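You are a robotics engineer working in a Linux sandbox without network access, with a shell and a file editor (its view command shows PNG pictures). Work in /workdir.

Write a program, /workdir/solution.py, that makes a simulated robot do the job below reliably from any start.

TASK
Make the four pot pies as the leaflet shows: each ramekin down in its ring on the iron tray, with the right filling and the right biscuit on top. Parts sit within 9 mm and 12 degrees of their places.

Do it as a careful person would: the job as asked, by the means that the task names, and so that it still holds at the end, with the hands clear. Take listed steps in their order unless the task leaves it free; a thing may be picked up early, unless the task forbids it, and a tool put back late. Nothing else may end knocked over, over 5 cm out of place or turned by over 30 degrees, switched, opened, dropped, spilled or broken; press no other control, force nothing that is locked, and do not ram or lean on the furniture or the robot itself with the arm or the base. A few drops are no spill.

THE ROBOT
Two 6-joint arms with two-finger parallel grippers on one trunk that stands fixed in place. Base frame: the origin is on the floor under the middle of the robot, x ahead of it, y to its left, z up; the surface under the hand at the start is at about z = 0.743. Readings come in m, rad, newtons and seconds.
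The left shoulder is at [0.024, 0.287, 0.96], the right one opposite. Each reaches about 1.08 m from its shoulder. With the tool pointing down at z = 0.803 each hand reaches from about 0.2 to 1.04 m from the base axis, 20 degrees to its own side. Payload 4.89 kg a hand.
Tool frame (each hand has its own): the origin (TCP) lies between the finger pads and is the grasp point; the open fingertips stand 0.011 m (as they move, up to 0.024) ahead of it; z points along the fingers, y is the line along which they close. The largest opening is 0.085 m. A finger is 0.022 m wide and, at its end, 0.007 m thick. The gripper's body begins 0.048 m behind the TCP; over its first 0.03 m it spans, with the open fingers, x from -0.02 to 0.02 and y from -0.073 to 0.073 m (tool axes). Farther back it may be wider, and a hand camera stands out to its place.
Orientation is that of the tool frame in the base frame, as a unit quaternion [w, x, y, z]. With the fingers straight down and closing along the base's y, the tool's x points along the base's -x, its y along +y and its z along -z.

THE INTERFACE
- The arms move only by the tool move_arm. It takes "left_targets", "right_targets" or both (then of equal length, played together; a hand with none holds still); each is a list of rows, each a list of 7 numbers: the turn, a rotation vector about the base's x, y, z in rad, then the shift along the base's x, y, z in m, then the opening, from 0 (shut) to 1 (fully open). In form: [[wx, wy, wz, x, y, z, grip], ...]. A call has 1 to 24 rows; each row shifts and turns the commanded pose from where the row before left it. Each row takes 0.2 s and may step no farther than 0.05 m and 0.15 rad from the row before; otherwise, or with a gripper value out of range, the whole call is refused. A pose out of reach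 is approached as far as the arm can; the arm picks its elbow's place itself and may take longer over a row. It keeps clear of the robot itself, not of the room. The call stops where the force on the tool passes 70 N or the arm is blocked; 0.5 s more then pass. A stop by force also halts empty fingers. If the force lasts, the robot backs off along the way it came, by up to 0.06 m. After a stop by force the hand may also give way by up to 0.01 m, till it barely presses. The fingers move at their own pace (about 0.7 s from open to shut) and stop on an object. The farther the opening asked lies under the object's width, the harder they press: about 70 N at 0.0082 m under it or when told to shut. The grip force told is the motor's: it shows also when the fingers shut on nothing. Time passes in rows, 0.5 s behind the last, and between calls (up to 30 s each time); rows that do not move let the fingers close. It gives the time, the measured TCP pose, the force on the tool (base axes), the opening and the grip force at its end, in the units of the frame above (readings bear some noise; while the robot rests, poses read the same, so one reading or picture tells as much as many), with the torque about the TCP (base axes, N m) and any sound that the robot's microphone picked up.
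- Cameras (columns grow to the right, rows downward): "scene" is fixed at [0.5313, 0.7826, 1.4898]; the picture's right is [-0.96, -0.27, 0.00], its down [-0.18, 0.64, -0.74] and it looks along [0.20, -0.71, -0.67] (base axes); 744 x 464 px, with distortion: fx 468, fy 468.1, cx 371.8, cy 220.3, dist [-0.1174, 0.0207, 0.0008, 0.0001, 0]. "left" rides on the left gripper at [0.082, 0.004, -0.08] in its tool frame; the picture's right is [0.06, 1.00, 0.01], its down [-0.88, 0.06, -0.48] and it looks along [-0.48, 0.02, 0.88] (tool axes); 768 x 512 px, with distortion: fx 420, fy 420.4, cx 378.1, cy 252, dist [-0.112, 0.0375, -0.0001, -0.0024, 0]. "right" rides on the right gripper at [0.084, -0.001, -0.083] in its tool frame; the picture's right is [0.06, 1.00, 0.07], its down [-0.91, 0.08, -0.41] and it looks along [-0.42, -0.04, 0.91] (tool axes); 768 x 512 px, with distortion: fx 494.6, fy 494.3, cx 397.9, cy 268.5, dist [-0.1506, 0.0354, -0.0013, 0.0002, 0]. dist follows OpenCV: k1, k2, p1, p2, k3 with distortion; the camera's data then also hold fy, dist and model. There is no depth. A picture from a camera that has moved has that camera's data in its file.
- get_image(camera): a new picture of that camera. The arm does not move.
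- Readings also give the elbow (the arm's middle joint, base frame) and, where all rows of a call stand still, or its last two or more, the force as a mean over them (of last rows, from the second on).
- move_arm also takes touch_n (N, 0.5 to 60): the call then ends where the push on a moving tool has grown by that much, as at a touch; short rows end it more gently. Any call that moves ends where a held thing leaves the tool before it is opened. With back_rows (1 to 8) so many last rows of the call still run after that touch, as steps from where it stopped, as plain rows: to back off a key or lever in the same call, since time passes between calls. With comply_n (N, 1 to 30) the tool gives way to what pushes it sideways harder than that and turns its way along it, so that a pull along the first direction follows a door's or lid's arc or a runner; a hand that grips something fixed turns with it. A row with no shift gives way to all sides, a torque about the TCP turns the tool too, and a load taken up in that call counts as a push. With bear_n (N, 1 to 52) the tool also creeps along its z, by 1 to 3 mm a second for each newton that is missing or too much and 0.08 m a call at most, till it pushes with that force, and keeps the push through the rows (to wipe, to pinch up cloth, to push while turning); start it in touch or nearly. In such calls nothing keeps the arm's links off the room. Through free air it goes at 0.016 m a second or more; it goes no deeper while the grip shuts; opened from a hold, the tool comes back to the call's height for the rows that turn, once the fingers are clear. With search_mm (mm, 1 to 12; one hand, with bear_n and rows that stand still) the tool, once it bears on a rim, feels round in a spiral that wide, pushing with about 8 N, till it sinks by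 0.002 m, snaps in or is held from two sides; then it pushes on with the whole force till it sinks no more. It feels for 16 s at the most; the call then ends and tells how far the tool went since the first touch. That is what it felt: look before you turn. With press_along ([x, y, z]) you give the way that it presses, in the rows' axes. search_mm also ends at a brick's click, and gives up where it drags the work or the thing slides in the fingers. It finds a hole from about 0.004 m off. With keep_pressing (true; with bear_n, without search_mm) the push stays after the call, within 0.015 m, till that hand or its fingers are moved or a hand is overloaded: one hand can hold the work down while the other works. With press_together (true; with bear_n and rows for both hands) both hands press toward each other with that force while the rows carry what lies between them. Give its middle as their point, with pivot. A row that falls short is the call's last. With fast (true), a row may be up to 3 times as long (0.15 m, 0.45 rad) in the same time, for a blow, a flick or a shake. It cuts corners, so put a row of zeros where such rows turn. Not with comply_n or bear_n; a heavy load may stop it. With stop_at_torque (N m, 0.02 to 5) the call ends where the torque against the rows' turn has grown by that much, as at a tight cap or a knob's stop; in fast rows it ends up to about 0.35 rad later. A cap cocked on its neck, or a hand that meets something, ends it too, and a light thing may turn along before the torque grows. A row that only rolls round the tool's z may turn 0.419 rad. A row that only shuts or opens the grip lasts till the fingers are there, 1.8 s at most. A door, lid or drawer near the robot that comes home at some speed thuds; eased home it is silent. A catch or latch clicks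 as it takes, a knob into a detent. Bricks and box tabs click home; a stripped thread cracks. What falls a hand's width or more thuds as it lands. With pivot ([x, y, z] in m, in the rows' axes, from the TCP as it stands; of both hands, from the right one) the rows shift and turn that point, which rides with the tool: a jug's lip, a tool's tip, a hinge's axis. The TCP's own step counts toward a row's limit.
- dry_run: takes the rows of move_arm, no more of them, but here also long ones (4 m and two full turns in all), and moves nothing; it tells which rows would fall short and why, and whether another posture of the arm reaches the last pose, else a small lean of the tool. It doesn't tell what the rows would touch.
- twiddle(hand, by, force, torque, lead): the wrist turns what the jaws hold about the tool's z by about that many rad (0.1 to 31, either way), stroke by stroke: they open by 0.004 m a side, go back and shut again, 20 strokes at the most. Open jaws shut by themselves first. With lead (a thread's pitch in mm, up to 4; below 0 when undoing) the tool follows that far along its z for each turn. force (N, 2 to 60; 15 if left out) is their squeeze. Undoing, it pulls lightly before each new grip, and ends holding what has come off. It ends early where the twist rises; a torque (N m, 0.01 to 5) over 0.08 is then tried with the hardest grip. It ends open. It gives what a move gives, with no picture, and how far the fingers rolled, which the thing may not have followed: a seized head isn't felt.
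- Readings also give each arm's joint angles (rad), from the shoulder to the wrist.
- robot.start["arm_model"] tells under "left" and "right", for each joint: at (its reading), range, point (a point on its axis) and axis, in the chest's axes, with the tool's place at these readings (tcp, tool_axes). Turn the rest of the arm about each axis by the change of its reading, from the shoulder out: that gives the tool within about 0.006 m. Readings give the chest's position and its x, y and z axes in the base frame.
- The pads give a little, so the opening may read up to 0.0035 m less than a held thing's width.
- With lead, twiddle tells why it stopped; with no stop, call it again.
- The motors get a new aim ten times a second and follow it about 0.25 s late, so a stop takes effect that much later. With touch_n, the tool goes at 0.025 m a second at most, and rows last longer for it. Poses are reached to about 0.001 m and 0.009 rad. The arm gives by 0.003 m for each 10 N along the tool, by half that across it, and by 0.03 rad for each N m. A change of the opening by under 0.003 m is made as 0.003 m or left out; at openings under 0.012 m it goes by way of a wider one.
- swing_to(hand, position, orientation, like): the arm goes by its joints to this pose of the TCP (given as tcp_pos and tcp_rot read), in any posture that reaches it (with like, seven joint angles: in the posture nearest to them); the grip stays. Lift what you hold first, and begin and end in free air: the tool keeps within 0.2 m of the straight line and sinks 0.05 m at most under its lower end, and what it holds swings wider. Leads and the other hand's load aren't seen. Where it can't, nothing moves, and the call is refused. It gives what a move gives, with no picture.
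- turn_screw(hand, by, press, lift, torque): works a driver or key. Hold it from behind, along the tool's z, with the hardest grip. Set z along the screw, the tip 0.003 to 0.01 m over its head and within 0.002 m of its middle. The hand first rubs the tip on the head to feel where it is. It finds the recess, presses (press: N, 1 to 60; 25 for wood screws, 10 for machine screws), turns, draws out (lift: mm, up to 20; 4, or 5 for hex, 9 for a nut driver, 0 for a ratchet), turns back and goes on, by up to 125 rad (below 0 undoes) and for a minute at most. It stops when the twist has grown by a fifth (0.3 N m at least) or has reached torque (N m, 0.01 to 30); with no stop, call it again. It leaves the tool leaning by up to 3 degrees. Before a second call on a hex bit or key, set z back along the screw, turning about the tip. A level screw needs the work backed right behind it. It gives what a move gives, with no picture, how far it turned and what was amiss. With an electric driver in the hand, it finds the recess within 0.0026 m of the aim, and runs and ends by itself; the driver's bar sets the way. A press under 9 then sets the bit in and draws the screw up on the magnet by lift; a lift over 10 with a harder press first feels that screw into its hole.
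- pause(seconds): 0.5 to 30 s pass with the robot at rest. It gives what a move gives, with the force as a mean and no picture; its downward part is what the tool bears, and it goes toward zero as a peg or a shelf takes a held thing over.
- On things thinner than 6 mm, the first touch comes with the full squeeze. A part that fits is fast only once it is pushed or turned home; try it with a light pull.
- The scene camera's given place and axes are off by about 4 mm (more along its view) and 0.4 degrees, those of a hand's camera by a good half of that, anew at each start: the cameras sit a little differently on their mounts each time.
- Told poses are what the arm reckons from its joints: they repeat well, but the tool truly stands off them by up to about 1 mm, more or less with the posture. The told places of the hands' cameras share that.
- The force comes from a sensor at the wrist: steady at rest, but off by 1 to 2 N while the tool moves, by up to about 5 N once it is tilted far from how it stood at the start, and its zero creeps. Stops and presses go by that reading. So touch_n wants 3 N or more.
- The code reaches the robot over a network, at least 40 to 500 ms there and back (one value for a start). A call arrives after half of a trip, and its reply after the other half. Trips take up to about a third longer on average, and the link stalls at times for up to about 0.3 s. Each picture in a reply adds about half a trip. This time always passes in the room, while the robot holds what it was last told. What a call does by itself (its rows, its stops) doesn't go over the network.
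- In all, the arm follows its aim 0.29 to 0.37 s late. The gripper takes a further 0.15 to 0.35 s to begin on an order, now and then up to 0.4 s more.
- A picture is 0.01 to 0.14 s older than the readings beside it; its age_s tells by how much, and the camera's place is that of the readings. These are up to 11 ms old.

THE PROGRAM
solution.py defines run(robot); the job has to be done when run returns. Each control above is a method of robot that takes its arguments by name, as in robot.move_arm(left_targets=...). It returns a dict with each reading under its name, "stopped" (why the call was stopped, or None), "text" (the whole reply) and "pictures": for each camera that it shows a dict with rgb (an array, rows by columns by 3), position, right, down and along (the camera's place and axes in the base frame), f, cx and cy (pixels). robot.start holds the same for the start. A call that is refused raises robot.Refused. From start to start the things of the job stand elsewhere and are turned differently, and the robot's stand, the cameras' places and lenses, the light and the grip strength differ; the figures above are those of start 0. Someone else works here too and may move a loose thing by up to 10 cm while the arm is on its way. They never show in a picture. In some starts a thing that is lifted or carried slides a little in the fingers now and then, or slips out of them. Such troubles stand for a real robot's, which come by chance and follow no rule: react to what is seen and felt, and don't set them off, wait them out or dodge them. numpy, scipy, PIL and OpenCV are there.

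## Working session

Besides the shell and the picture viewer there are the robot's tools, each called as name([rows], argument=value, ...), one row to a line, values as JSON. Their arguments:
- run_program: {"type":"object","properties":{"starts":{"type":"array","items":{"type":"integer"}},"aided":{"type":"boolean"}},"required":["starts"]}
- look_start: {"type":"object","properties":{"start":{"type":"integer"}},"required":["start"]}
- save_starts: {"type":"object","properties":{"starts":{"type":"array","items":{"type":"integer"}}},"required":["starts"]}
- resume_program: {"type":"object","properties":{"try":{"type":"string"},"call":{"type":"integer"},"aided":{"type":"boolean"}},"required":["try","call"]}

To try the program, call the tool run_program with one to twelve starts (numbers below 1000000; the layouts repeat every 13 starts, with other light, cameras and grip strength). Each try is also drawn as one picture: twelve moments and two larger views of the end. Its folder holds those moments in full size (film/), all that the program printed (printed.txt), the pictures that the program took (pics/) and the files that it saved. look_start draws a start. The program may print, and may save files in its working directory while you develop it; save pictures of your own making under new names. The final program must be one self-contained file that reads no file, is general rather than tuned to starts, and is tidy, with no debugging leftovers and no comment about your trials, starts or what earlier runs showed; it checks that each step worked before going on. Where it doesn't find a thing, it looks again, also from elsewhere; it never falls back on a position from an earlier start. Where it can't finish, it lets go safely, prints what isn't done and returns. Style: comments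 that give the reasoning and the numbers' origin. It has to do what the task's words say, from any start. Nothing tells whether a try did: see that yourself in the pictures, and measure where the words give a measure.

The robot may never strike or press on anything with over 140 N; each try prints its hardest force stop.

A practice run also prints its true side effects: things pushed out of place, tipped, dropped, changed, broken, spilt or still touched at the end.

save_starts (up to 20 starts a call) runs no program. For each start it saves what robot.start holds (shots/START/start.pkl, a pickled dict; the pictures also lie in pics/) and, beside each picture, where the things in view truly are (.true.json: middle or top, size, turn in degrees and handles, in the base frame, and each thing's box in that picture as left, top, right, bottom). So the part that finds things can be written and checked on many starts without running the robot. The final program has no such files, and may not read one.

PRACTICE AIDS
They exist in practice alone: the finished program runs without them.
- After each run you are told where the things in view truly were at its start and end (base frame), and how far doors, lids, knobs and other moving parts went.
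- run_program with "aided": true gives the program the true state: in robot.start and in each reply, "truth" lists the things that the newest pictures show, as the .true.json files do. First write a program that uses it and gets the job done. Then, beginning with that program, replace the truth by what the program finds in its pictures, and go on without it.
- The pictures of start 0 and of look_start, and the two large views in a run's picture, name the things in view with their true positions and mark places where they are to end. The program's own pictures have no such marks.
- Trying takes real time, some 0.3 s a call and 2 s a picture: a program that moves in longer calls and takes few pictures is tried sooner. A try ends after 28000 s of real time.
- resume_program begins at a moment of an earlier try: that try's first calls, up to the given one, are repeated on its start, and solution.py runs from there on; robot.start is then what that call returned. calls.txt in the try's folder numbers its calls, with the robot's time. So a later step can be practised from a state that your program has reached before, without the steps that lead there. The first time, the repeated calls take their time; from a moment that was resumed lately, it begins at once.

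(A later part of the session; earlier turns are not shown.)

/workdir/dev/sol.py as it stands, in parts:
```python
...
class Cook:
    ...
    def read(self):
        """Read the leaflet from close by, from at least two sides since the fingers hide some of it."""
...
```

```bash
cd /workdir; cat src/22_find.py; cat dev/t_tray3.py; cat dev/x8.py
```

```text
# ---------------------------------------------------------------- finding the kit

# The table in front of the robot, as far as the arms can work on it or touch things on it.
WORK_AREA = np.array([[0.5, -0.8], [1.25, 0.8]])
ROUGH_TABLE_Z = 0.743  # from the robot's data, good to a centimetre or so
CELL = 0.00125  # of the top views: about one pixel of a picture taken from survey height


def top_views(views, grid, grey=False):
    """Each picture as it looks on a level grid: the block of cells that it reaches, its log
    colours there, and which of those cells are in view."""
    coarse = 8  # projecting every eighth point and interpolating is as exact and much faster
    rows, columns = (np.arange(0, n, coarse) + (coarse - 1) / 2 for n in grid.shape[:2])
    points = (grid[0, 0] + rows[:, None, None] * (grid[1, 0] - grid[0, 0])
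              + columns[:, None] * (grid[0, 1] - grid[0, 0]))
    between_points = np.s_[coarse // 2:-coarse // 2, coarse // 2:-coarse // 2]
    for view in views:
        left, top, width, height = cv2.boundingRect(view.sees(points).astype(np.uint8))
        if width:
            pixels = view.project(points[top:top + height, left:left + width]).astype(np.float32)
            block = np.s_[top * coarse:(top + height) * coarse, left * coarse:(left + width) * coarse]
            seen = np.zeros(grid[block].shape[:2], np.uint8)
            pixels = cv2.resize(pixels, None, fx=coarse, fy=coarse)[:seen.shape[0], :seen.shape[1]]
            seen[between_points] = sample(view.clear, pixels, cv2.INTER_NEAREST)[between_points]
            yield block, sample(view.grey if grey else view.log, pixels), seen


def peaks(score, floor, spacing, most):
    """Indices of the highest local maxima of a map that lie above floor."""
    tops = np.argwhere((score == ndimage.maximum_filter(score, spacing)) & (score > floor))
    return sorted(map(tuple, tops), key=lambda index: -score[index])[:most]


def edge_field(views, grid):
    """Edge directions on a level plane, averaged over the views.

    Directions are kept as doubled angles, so that dark-to-light and light-to-dark agree, and
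    strength saturates, so that a pale biscuit on pale wood counts like anything else. Edges
    that lie at another height fall on other cells in each view and average out.
    """
    total = np.zeros(grid.shape[:2] + (2,), np.float32)
    count = np.zeros(grid.shape[:2], np.float32)
    for block, image, seen in top_views(views, grid):
        gx, gy = cv2.Sobel(image, -1, 0, 1), cv2.Sobel(image, -1, 1, 0)
        xx, yy, xy = (np.einsum("ijk,ijk->ij", *pair) for pair in ((gx, gx), (gy, gy), (gx, gy)))
        grain = 4 * np.median((xx + yy)[::3, ::3]) + 0.005
        total[block] += np.dstack([xx - yy, 2 * xy]) * (seen / (xx + yy + grain))[..., None]
        count[block] += seen
    return total / np.maximum(count, 1)[..., None]


def outline_score(directions, edges):
    """For each cell, how well an outline centred there runs along the edges (at most 1)."""
    cells = np.round(edges[:, 0, :2] / CELL).astype(int)
    half = np.abs(cells).max() + 2
    dx, dy, _ = (edges[:, 1] - edges[:, 0]).T
    across = 2 * np.arctan2(dx, -dy)
    kernel = np.zeros((2 * half + 1, 2 * half + 1, 2), np.float32)
    np.add.at(kernel, tuple(cells.T + half), np.c_[np.cos(across), np.sin(across)] / len(edges))
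    kernel = cv2.GaussianBlur(kernel, (0, 0), 0.6)
    return sum(cv2.filter2D(directions[..., k], -1, kernel[..., k], borderType=cv2.BORDER_CONSTANT)
               for k in range(2))


def name_in(view, part, shaded=False):
    """Tell a part by its outline and colours; None if the colours fit no part of that outline.

    Colours are compared only within the picture, which cancels both the light and the camera's
    cast. Each limit lies about halfway between what the sorts of parts measure. In the
    shade of a hand close by, a biscuit is even only in hue.
    """
    points = part.disc(0.1, 0.45 if part.shape.period else 0.8)
    points = points[view.sees(points)]
    if len(points) < 200:
        return None
    face = view.colours(points)
    lightness = np.median(face[:, 0]) - np.percentile(view.log[::8, ::8, 0], 85)
    if part.shape is RAMEKIN:
        # Ramekins are white inside, with their colour on the rim. The tray's rings have
        # much the same outline, but are black.
        redness = (np.median(view.colours(part.disc(0.94, 0.965)), 0) - np.median(face, 0)) @ [1, 0, -1]
        colour = "red" if redness > 0.28 else "blue" if redness < -0.13 else "white"
        return f"{colour} ramekin" if lightness > -1.0 else None
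    ramp = np.c_[points[:, :2] - part.position[:2], np.ones(len(points))]
    red, green, _ = (face - ramp @ np.linalg.lstsq(ramp, face, rcond=None)[0]).T  # without shadows
    pale, usual, carrot = np.percentile(red - green, [4, 50, 94])
    dark, middle, light = np.percentile(green, [10, 50, 90])
    if part.shape is FILLING:
        # Carrots stand out more in hue than in brightness, and the meat in gravy the other way round.
        if usual - pale < 0.05:
            return None
        if carrot - usual > max(0.12, 0.8 * (light - middle)):
            return "vegetable filling"
        return "gravy filling" if light - middle > 0.15 else None
    plain = carrot - pale < 0.14 if shaded else carrot - pale < 0.08 and light - dark < 0.2 and lightness > -0.5
    return next(name for name in SHAPES if SHAPES[name] is part.shape) if plain else None


def identified(part, views):
    """The part under the name that most of the views give it."""
    votes = [name_in(view, part) for view in views]
    return replace(part, name=max(votes, key=votes.count))


def rivals(a, b):
    """Whether two parts would take up the same room. Food may lie on other food, or in a ramekin."""
    low, high = sorted((a, b), key=lambda part: part.position[2])
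    rise = high.position[2] - low.position[2]
    if (a.shape is RAMEKIN) == (b.shape is RAMEKIN):
        clash = rise < 0.7 * high.height
    else:  # a filling's top is 9 mm under the rim, and a biscuit stands out over it
        clash = high.shape is RAMEKIN and (low.shape is not FILLING or rise > 0.015)
    return clash and apart(a.position, b.position) < max(a.radius, b.radius)


def find_parts(views, scale, area, floors):
    """All parts that stand in the area on one of these heights."""
    found, fields = [], {}
    for shape, floor in itertools.product(dict.fromkeys(SHAPES.values()), floors):
        z = floor + shape.height * scale
        grid = ground_grid(area, z, CELL)
        if z not in fields:
            fields[z] = edge_field(views, grid)
        score, yaws = np.zeros((2,) + grid.shape[:2], np.float32)
        # Steps of 8 degrees leave a point of the star at most 2 mm off.
        for yaw in np.arange(0, shape.period, np.radians(8)) if shape.period else [0.0]:
            turned = outline_score(fields[z], moved(shape.edges * scale, placement(turn=yaw * UP)))
            yaws[turned > score] = yaw
            score = np.maximum(score, turned)
        for index in peaks(score, 0.18, 15, 10):
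            part = Thing(shape, scale, placement(grid[index], yaws[index] * UP))
            near = part.seen_by(views)[:8]
            # Where only a few views have to agree, chance fits better.
            if len(near) >= 2 and (part := part.fitted(near, 0.002)).support > 0.88 - 0.03 * len(near):
                found.append(identified(part, near))
    parts = []
    while best := best_seen(part for part in found if part.name):
        parts.append(best)
        found = [part for part in found if not rivals(part, best)]
    return parts


def align_views(views, tray):
    """Let the tray's outline, seen from many sides, fix what the finger pads leave open:
    each camera's turn about the TCP. Gives the tray and each side's further mount error."""
    def mounts(change):
        return {"left": np.r_[0, 0, 0, change[7:10]], "right": np.r_[0, 0, 0, change[10:]]}

    def model(change):
        return [view.as_if_corrected(tray.nudged(change).edges(), mounts(change)[view.side]) for view in near]

    near = tray.seen_by(views)
    change, support = fit_edges(near, model, [0.01, 0.01, 0.02, 0, 0, 0.1, 0.04] + [0.005] * 6, 0.015)
    return replace(tray.nudged(change), support=support), mounts(change)


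def find_tray(views):
    """The tray is a dark patch on a lighter ground whose outline fits.

    Gives what align_views gives, or None if there is no tray.
    """
    cell = 0.005
    grid = ground_grid(WORK_AREA, ROUGH_TABLE_Z, cell)
    light, count = np.zeros((2,) + grid.shape[:2])
    for block, image, seen in top_views(views, grid):
        light[block] += image.max(2) * seen
        count[block] += seen
    light /= np.maximum(count, 1)
    light[count == 0] = np.median(light[count > 0])
    darker = ndimage.gaussian_filter(light, 0.14 / cell) - ndimage.gaussian_filter(light, 0.06 / cell)
    guesses = []
    # Several sizes too, or the outline may settle on the rings instead of the plate's edge.
    for index, yaw, scale in itertools.product(peaks(darker, 0.05, 20, 4), np.radians(np.arange(0, 180, 18)),
                                               (0.98, 1.08, 1.18)):
        tray = Thing(TRAY, scale, placement(grid[index], yaw * UP))
        if nearest := tray.seen_by(views)[:1]:  # one view only, since they don't agree closely yet
            for span in (0.035, 0.005):
                tray = tray.fitted(nearest, span, rise=0, lean=0, growth=0.05)
            guesses += [tray] if tray.seen_by(views) else []
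    # The plate is nearly square, so it takes all the views to tell it from one a quarter turn off.
    # They bear out 0.85 or more of the right one's outline, and about 0.7 of the other's.
    aligned = [align_views(views, tray) for tray in sorted(guesses, key=lambda tray: -tray.support)[:8]]
    return max((found for found in aligned if found[0].support > 0.77), key=lambda found: found[0].support,
               default=None)
from x8 import *
import time
out=[]
for d in sorted(x for p in sys.argv[1:] for x in glob.glob('/workdir/runs/'+p+'*')):
    L=pickle.load(open(d+'/looks.pkl','rb')); L.pop('tall'); ty=[t['yaw'] for m in L.values() for t in m['truth'] or [] if 'tray' in t['name']][0]
    for first in [n for n,m in L.items() if m['side']=='left' and np.abs(m['tool'][:3,3]-[.72,.02,1.17]).max()<.04 and n+27 in L]:
        V,_=sviews(d,first); A=[]; a0=sol.align_views
        def al(v,t): r=a0(v,t); A.append((abs(wrap(r[0].yaw-np.radians(ty),np.pi))<.1,r[0].support)); return r
        sol.align_views=al; t0=time.time(); r=find_tray(V); sol.align_views=a0
        out.append((d.split('start')[1]+':%d'%first,sum(o and s>.8 for o,s in A),max([s for o,s in A if o],default=0),max([s for o,s in A if not o],default=0),time.time()-t0))
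a=np.array([o[1:] for o in out]); print(len(out),'right guesses min',[(o[0],int(o[1])) for o in sorted(out,key=lambda o:o[1])[:4]],'right sup',np.sort(a[:,1])[:4],'wrong sup',np.sort(a[:,2])[-4:],'time',a[:,3].max().round(1))
from close import *
import sol,sys
def sviews(d,first):
    L=pickle.load(open(d+'/looks.pkl','rb'))
    fs=[f for f in sorted(glob.glob(d+'/pics/*.png'),key=lambda f:int(os.path.basename(f).split('_')[0])) if not os.path.basename(f).startswith('000')]
    P=[loadpic(f) for f in fs[first-1:first+27]]; V=[View(p,L[n+first]['side'],L[n+first]['tool'],L[n+first]['opening']) for n,p in enumerate(P)]
    c='/tmp/mo_%s_%d'%(os.path.basename(d),first)
    if not os.path.exists(c): pickle.dump({V[i].side:calibrate_mount(P[i:i+14],V[i].side,V[i].tool,L[i+first]['opening']) for i in (0,14)},open(c,'wb'))
    mo=pickle.load(open(c,'rb'))
    for v,p in zip(V,P): v.correct(mo[v.side]); v.rgb=p['rgb']
    return V,L
if __name__=='__main__':
  for first in (1,43):
    V,L=sviews('/workdir/runs/033_start9071',first); out=[]
    f0=Thing.fitted; a0=sol.align_views
    def fit(self,views,span,**k):
        r=f0(self,views,span,**k)
        if span==.005 and r.support>.5: out.append('%d:%.0f/%.2f/%.2f'%(V.index(views[0]),np.degrees(r.yaw),r.scale,r.support))
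        return r
    def al(v,t): r=a0(v,t); out.append('=>%.2f'%r[0].support); return r
    Thing.fitted=fit; sol.align_views=al; find_tray(V); Thing.fitted=f0; sol.align_views=a0; print(first,' '.join(out))
```

```bash
cd /workdir; cat src/60_job.py
```

```text
# ---------------------------------------------------------------- the job

MAX_SURVEYS = 5
MAX_MOVES = 36  # twelve parts, relays, and a good many second tries
PLACE_HOVER = 0.035  # over where a part is let go: a filling then clears the rim by 2 cm


def survey_poses(arm, offset):
    """Two rows of views over the arm's half of the table, with the camera looking nearly straight down.

    For the far row the hand is turned round, which puts the camera 0.16 m farther out.
    """
    row = (offset + 0.1 * np.arange(7)) * arm.sign
    near = [[0.72, y, 1.17, 0, 0, np.radians(-12)] for y in row]
    far = [[0.88, y, 1.16, arm.bearing(tool_frame([0.88, y, 1.16, 0, 0, 0])) - arm.sign * (ROLL_LIMIT - 0.17),
            0, np.radians(-25)] for y in row[::-1]]
    return [arm.within_reach(pose, 0.02) for pose in near + far]


def likeliest(fits, expected, view, felt=False):
    """The best of several fits of a part in one close view; None if even that one is no good.

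    Each millimetre from where it was expected has to earn itself by one per cent of the outline.
    Clutter often fits 0.7 of an outline here, and a ramekin's floor that of a filling. So a ramekin
    has to fit clearly better than that, and food has to show its colours too, unless the fingers
    feel it; glare on gravy can hide them.
    """
    part = max(fits, key=lambda fit: fit.support - 10 * np.linalg.norm(fit.hull() - expected.hull(), axis=1).mean())
    if part.shape is RAMEKIN:
        return part if part.support > 0.83 else None
    return part if part.support > 0.75 and (felt or name_in(view, part, shaded=True) == part.name) else None


def confirmed(part, view):
    """The part as this view shows it; None if it isn't there, or is something else."""
    # One view tells height only by size, and a filling stays a little narrower after a grip.
    doubt = {"rise": 0.001, "growth": 0.02} if part.shape in (FILLING, ROUND) else {}
    # Several first guesses, since a rim has two edges only 3 mm apart.
    shifts = itertools.product((0, -0.003, 0.003), (0, -0.003, 0.003), [0])
    return likeliest((part.moved_by(placement(shift)).fitted([view], 0.003, **doubt) for shift in shifts), part, view)


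def grip(arm, part, width):
    """Close the fingers on the part, a little farther each time, until they hold it firmly enough.

    Food comes up with 0.6 N and dents from 7 N on, so it is held with 1.5 to 5 N. A filling pushes
    back by 0.3 to 1.3 N for each millimetre, and eases off by a quarter once it is lifted.
    A biscuit pushes back by 5 N, and may crack if the jaws aim 2 mm into it.
    """
    if part.shape is RAMEKIN:
        depths, enough = [width], 0.0
    elif part.shape is FILLING:
        depths, enough = np.linspace(0.0028, 0.0084, 9), 1.9
    else:
        depths, enough = np.linspace(0.0003, 0.0018, 6), 1.5
    for depth in depths:
        # The gripper makes no step under 3 mm, and it jerks if it sets out in touch with the part.
        if arm.asked_opening < width:
            arm.set_opening(width + 0.005)
        arm.set_opening(width - depth)
        if arm.steady_squeeze() > enough:
            break


def find_load(arm, view):
    """The held part as the view shows it; None if it isn't there. It may have slid between the pads."""
    gripped = arm.load.moved_by(arm.tool)
    edges = np.r_[gripped.edges_shown(view), gripped.near_foot(view)]

    def slid(change):
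        return arm.load.moved_by(arm.tool @ placement(change[:3], change[3:]))

    def fit(x, z, swivel):
        guess = np.array([x, 0, z, 0, swivel, 0])
        change, support = fit_edges([view], lambda change: [slid(guess + change).at(edges)],
                                    [0.002, 0.0007, 0.004, 0.015, 0.05, 0.03], 0.003)
        return replace(slid(guess + change), support=support)

    guesses = itertools.product((0, -0.005, 0.005), (0, 0.004, 0.008, 0.012), (0, -0.14, 0.14))
    held = likeliest(itertools.starmap(fit, guesses), gripped, view, arm.feels_something())
    if not held:
        return None
    # Along the line of sight one view is good to 3 mm only, so a slide has to show across it.
    sight = (gripped.foot - view.position) / np.linalg.norm(gripped.foot - view.position)
    return held if np.linalg.norm(np.cross(held.foot - gripped.foot, sight)) > 0.002 else gripped


class Cook:
    """Does the job, with one arm at a time."""

    def __init__(self, robot):
        self.arms = [Arm(robot, "left"), Arm(robot, "right")]
        self.arm = self.arms[1]  # the one that may be over the table
        self.table = Table()
        self.surveys = 0
        self.tray_in_doubt = False
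        self.taken_at = None  # the pose in which the held part was gripped

    def go(self, arm, pose, all_the_way=True):
        """Bring the arm to the pose, or else only as far down towards it as is safe in any case."""
        if arm is not self.arm:  # the arms don't avoid each other
            self.go(self.arm, self.arm.rest)
            self.arm = arm
        # Food that slipped into the wrong ramekin could not be fished out again.
        shunned = [part.position for part in self.table.parts if arm.load and apart(part.position, pose) > 0.03
                   and part.shape is RAMEKIN]
        poses = route(arm, pose, self.table.route_posts(), shunned)
        if stop := arm.follow(poses if all_the_way else poses[:-1], 0.025 if arm.load else ROW_SHIFT):
            raise Setback(f"the {arm.side} arm stopped on its way: {stop}")

    def look_from(self, arm, position, yaw, tilt):
        arm.asked_opening = MAX_OPENING
        self.go(arm, arm.within_reach([*position, yaw, 0, tilt]), all_the_way=False)
        return arm.look()

    def nearest_arm(self, place):
        return min(self.arms, key=lambda arm: apart(arm.shoulder, place))

    def survey(self, sought):
        """Look over the whole table, each time from other places."""
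        if self.surveys == MAX_SURVEYS:
            raise Stuck(f"{sought} can't be found")
        offset = 0.05 - 0.02 * self.surveys
        self.surveys += 1
        views = []
        for arm in self.arms:
            arm.asked_opening = MAX_OPENING
            pictures, own = [], []
            for pose in survey_poses(arm, offset):
                self.go(arm, pose, all_the_way=False)
                pictures.append(arm.picture())
                own.append(View(pictures[-1], arm.side, arm.tool, arm.opening))
            arm.mount = calibrate_mount(pictures, arm.side, own[0].tool, arm.opening)
            for view in own:
                view.correct(arm.mount)
            views += own
        if found := find_tray(views):
            tray, mounts = found
            for arm in self.arms:
                arm.mount = arm.mount + mounts[arm.side]
            for view in views:
                view.correct(mounts[view.side])
            # The tray is the same after a half turn. Its front is the side that faces the robot.
            self.table.renew(tray.facing(self.table.tray.yaw if self.table.tray else -np.pi / 2), views)
        self.tray_in_doubt = not found

    def read(self):
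        """Read the leaflet from close by, from at least two sides since the fingers hide some of it."""
        leaflet, views = self.table.leaflet, []
        middle, yaw = leaflet.at([0, SHEET_HEIGHT / 2]), leaflet.yaw + np.pi / 2
        for back, right in ((0.2, 0), (0.2, 0.11), (0.2, -0.08), (0.26, 0.05), (0.16, 0.06), (0.16, -0.03)):
            position = middle - back * heading(yaw) + right * heading(leaflet.yaw) + back * UP
            views.append(self.look_from(self.nearest_arm(middle), position, yaw, np.radians(28)))
            leaflet = leaflet.fitted(views, 0.005, lean=0.02, growth=0.02)
            if len(views) > 1 and (recipe := read_leaflet(views, leaflet)):
                return recipe
        raise Stuck("the leaflet can't be read")

    def look_around(self, place):
        """Find the parts within 0.16 m of a place, also those that lie on the tray or on other parts."""
        arm, table = self.nearest_arm(place), self.table
        above = np.r_[place[:2], table.z + 0.24]
        yaw = arm.bearing(tool_frame([*above, 0, 0, 0]))
        views = [self.look_from(arm, above + 0.06 * heading(yaw + turn), yaw, np.radians(-10))
                 for turn in np.arange(4) * np.pi / 2]
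        self.tray_in_doubt |= table.tray_has_gone(views)
        if not self.tray_in_doubt:
            floors = table.z + np.array([0, BOARD_THICKNESS, 0.018, 0.028, 0.038, 0.048])
            table.update(views, [place[:2] - 0.16, place[:2] + 0.16], floors)

    def take(self, plan, known):
        """Grip the part where it is now, and lift it."""
        arm = plan.arm
        arm.asked_opening = plan.opening
        self.go(arm, raised(arm.pose_of(plan.part.frame @ plan.hold), HOVER))
        self.table.parts.remove(known)
        part = confirmed(known.facing(plan.part.yaw), arm.look())
        if not part:
            raise Setback(f"the {known.name} isn't where it was")
        part = part.levelled()
        self.taken_at = arm.pose_of(part.frame @ plan.hold)
        above = arm.pose_of(part.frame @ placement(0.03 * UP) @ plan.hold)
        if arm.follow([above]) or arm.follow([self.taken_at], 0.004, touch_n=5):
            raise Setback(f"the fingers met something at the {part.name}")
        grip(arm, part, plan.width)
        if not arm.feels_something():
            raise Setback(f"the fingers missed the {part.name}")
        squash = 1 if part.shape is RAMEKIN else min(1, arm.opening / plan.width)
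        arm.load = part.moved_by(np.diag([1, squash, 1, 1]) @ np.linalg.inv(arm.tool))
        if stop := arm.follow([raised(self.taken_at, HOVER)], 0.02):
            raise Setback(f"the {part.name} didn't come up: {stop}")
        if not arm.feels_something():
            self.held_part(arm.look())

    def held_part(self, view):
        if held := find_load(self.arm, view):
            return held
        raise Setback(f"the {self.arm.load.name} isn't in the fingers as it was gripped")

    def aim(self, goal, view):
        """The goal, if the view doesn't show that its tray or ramekin has gone. Food is centred on the rim."""
        table = self.table
        if min(apart(goal.position, ring) for ring in table.tray.at(RINGS)) > 0.015:
            return goal  # only a free spot
        if goal.shape is RAMEKIN:
            gone = table.tray_has_gone([view])
        else:
            ramekin = next(part for part in table.stack_at(goal.position) if part.shape is RAMEKIN)
            gone = ramekin.gone_from([view])
            goal = goal.moved_by(placement((ramekin.position - goal.position) * [1, 1, 0]))
        if gone:
            raise Setback(f"the place for the {goal.name} isn't where it was")
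        return goal

    def put(self, plan, goal):
        """Carry the held part to its goal, put it down there and see that it sits right."""
        arm = plan.arm
        planned = arm.pose_of(plan.goal.frame @ plan.hold)
        self.go(arm, raised(planned, PLACE_HOVER))
        view = arm.look()
        held = self.held_part(view)
        target = self.aim(plan.goal, view.without(held.hull()))
        turn = placement(turn=wrap(target.yaw - held.yaw) * UP)
        pose = arm.pose_of(placement(target.foot) @ turn @ placement(-held.foot) @ arm.tool)
        if held.shape is not RAMEKIN:
            pose[2] = planned[2]  # what counts is the fingertips' height over the rim
        self.set_down(pose)
        part = confirmed(target.moved_by(placement((goal.position - target.position) * UP)), arm.look())
        if not (part and sits_at(part, goal)):
            raise Setback(f"the {goal.name} doesn't sit in its place yet")
        self.table.parts.append(part)

    def set_down(self, pose):
        """Lower the held part to the pose, a ramekin until it bears, then let go and rise."""
        arm = self.arm
        if stop := arm.follow([np.r_[pose[:2], arm.pose[2], pose[3:]], raised(pose, 0.016)], 0.01):
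            raise Setback(f"the {arm.side} arm stopped on its way down: {stop}")
        if arm.load.shape is RAMEKIN:
            arm.follow([raised(pose, -BOARD_THICKNESS - 0.004)], 0.002, touch_n=4)
        else:
            arm.follow([pose], 0.003, touch_n=4)
        self.let_go()

    def let_go(self):
        arm = self.arm
        arm.set_opening(arm.opening + 0.012)
        arm.load = None
        arm.follow([arm.within_reach(raised(arm.pose, HOVER))], 0.02)

    def put_back(self):
        """Empty the hand after a setback. What is still felt or seen in it goes back where it came from.

        A move also stops for a part that has only stirred in the fingers, hence several tries.
        """
        arm = self.arm
        for _ in range(3):
            if not (arm.load and (arm.feels_something() or find_load(arm, arm.look()))):
                break
            with contextlib.suppress(Setback):
                self.go(arm, raised(self.taken_at, PLACE_HOVER))
                return self.set_down(self.taken_at)
        return self.let_go()

    def fetch(self, goal):
        """Bring a part to the goal, or at least nearer to it. What lies in its place is dealt with first."""
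        table = self.table
        loose = sorted(table.loose(), key=lambda part: apart(part.position, goal.position))
        in_the_way = [part for part in loose if apart(part.position, goal.position) < part.radius + goal.radius]
        parts = in_the_way or [part for part in loose if part.name == goal.name]
        for part in parts:
            if part.name == goal.name and (plan := table.plan(self.arms, part, goal)):
                self.take(plan, part)
                return self.put(plan, goal)
        for part in parts:
            if plan := table.plan_relay(self.arms, part):
                self.take(plan, part)
                return self.put(plan, plan.goal)
        raise Stuck(f"the {parts[0].name} can't be gripped where it lies")

    def recover(self):
        """Look where a step went wrong, and where its part has been put back."""
        place = self.arm.pose
        self.arm.setbacks.append(place)
        self.put_back()
        self.look_around(self.arm.pose)
        if apart(place, self.arm.pose) > 0.12:
            self.look_around(place)

    def make_pies(self):
        table = self.table
        while not table.leaflet:
            self.survey("the leaflet" if table.tray else "the tray")
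        table.recipe = self.read()
        for _ in range(MAX_MOVES):
            goal = next(iter(table.open_goals()), None)
            try:
                if self.tray_in_doubt:
                    self.survey("the tray")
                elif goal and table.lacks(goal.name):
                    self.survey(f"a {goal.name}")
                elif goal:
                    self.fetch(goal)
                else:  # a last look, in case a finished pie has been disturbed
                    self.look_around(table.tray.position)
                    if not self.tray_in_doubt and not table.open_goals():
                        return
            except Setback as setback:
                print(f"Looking again, because {setback}.")
                self.recover()
        raise Stuck("too many steps have gone wrong")


def run(robot):
    cook = Cook(robot)
    try:
        cook.make_pies()
        print("The four pies are made.")
    except (Stuck, Setback, robot.Refused) as reason:
        left = ", ".join(goal.name for goal in cook.table.open_goals()) or "all parts"
        print(f"Not finished, because {reason}. Not in place: {left}.")
    with contextlib.suppress(Setback, robot.Refused):
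        if cook.arm.load:
            cook.put_back()
        cook.go(cook.arm, cook.arm.rest)
```

```bash
cd /workdir/dev; nproc; python - <<'E'
s=open('t_tray3.py').read()
s=s.replace("for first in [n for n,m in L.items() if m['side']=='left' and np.abs(m['tool'][:3,3]-[.72,.02,1.17]).max()<.04 and n+27 in L]:","for first in [1]+([43] if '033' in d else []):")
open('t_tray3.py','w').write(s)
E
time timeout 550 python t_tray3.py 033 029 030
```

```text
2
16 right guesses min [('9071:43', 0), ('43:1', 5), ('44:1', 5), ('47:1', 6)] right sup [0.68 0.87 0.87 0.87] wrong sup [0.73 0.73 0.75 0.75] time 4.9
real	1m30.733s
user	1m27.008s
sys	0m0.997s
```

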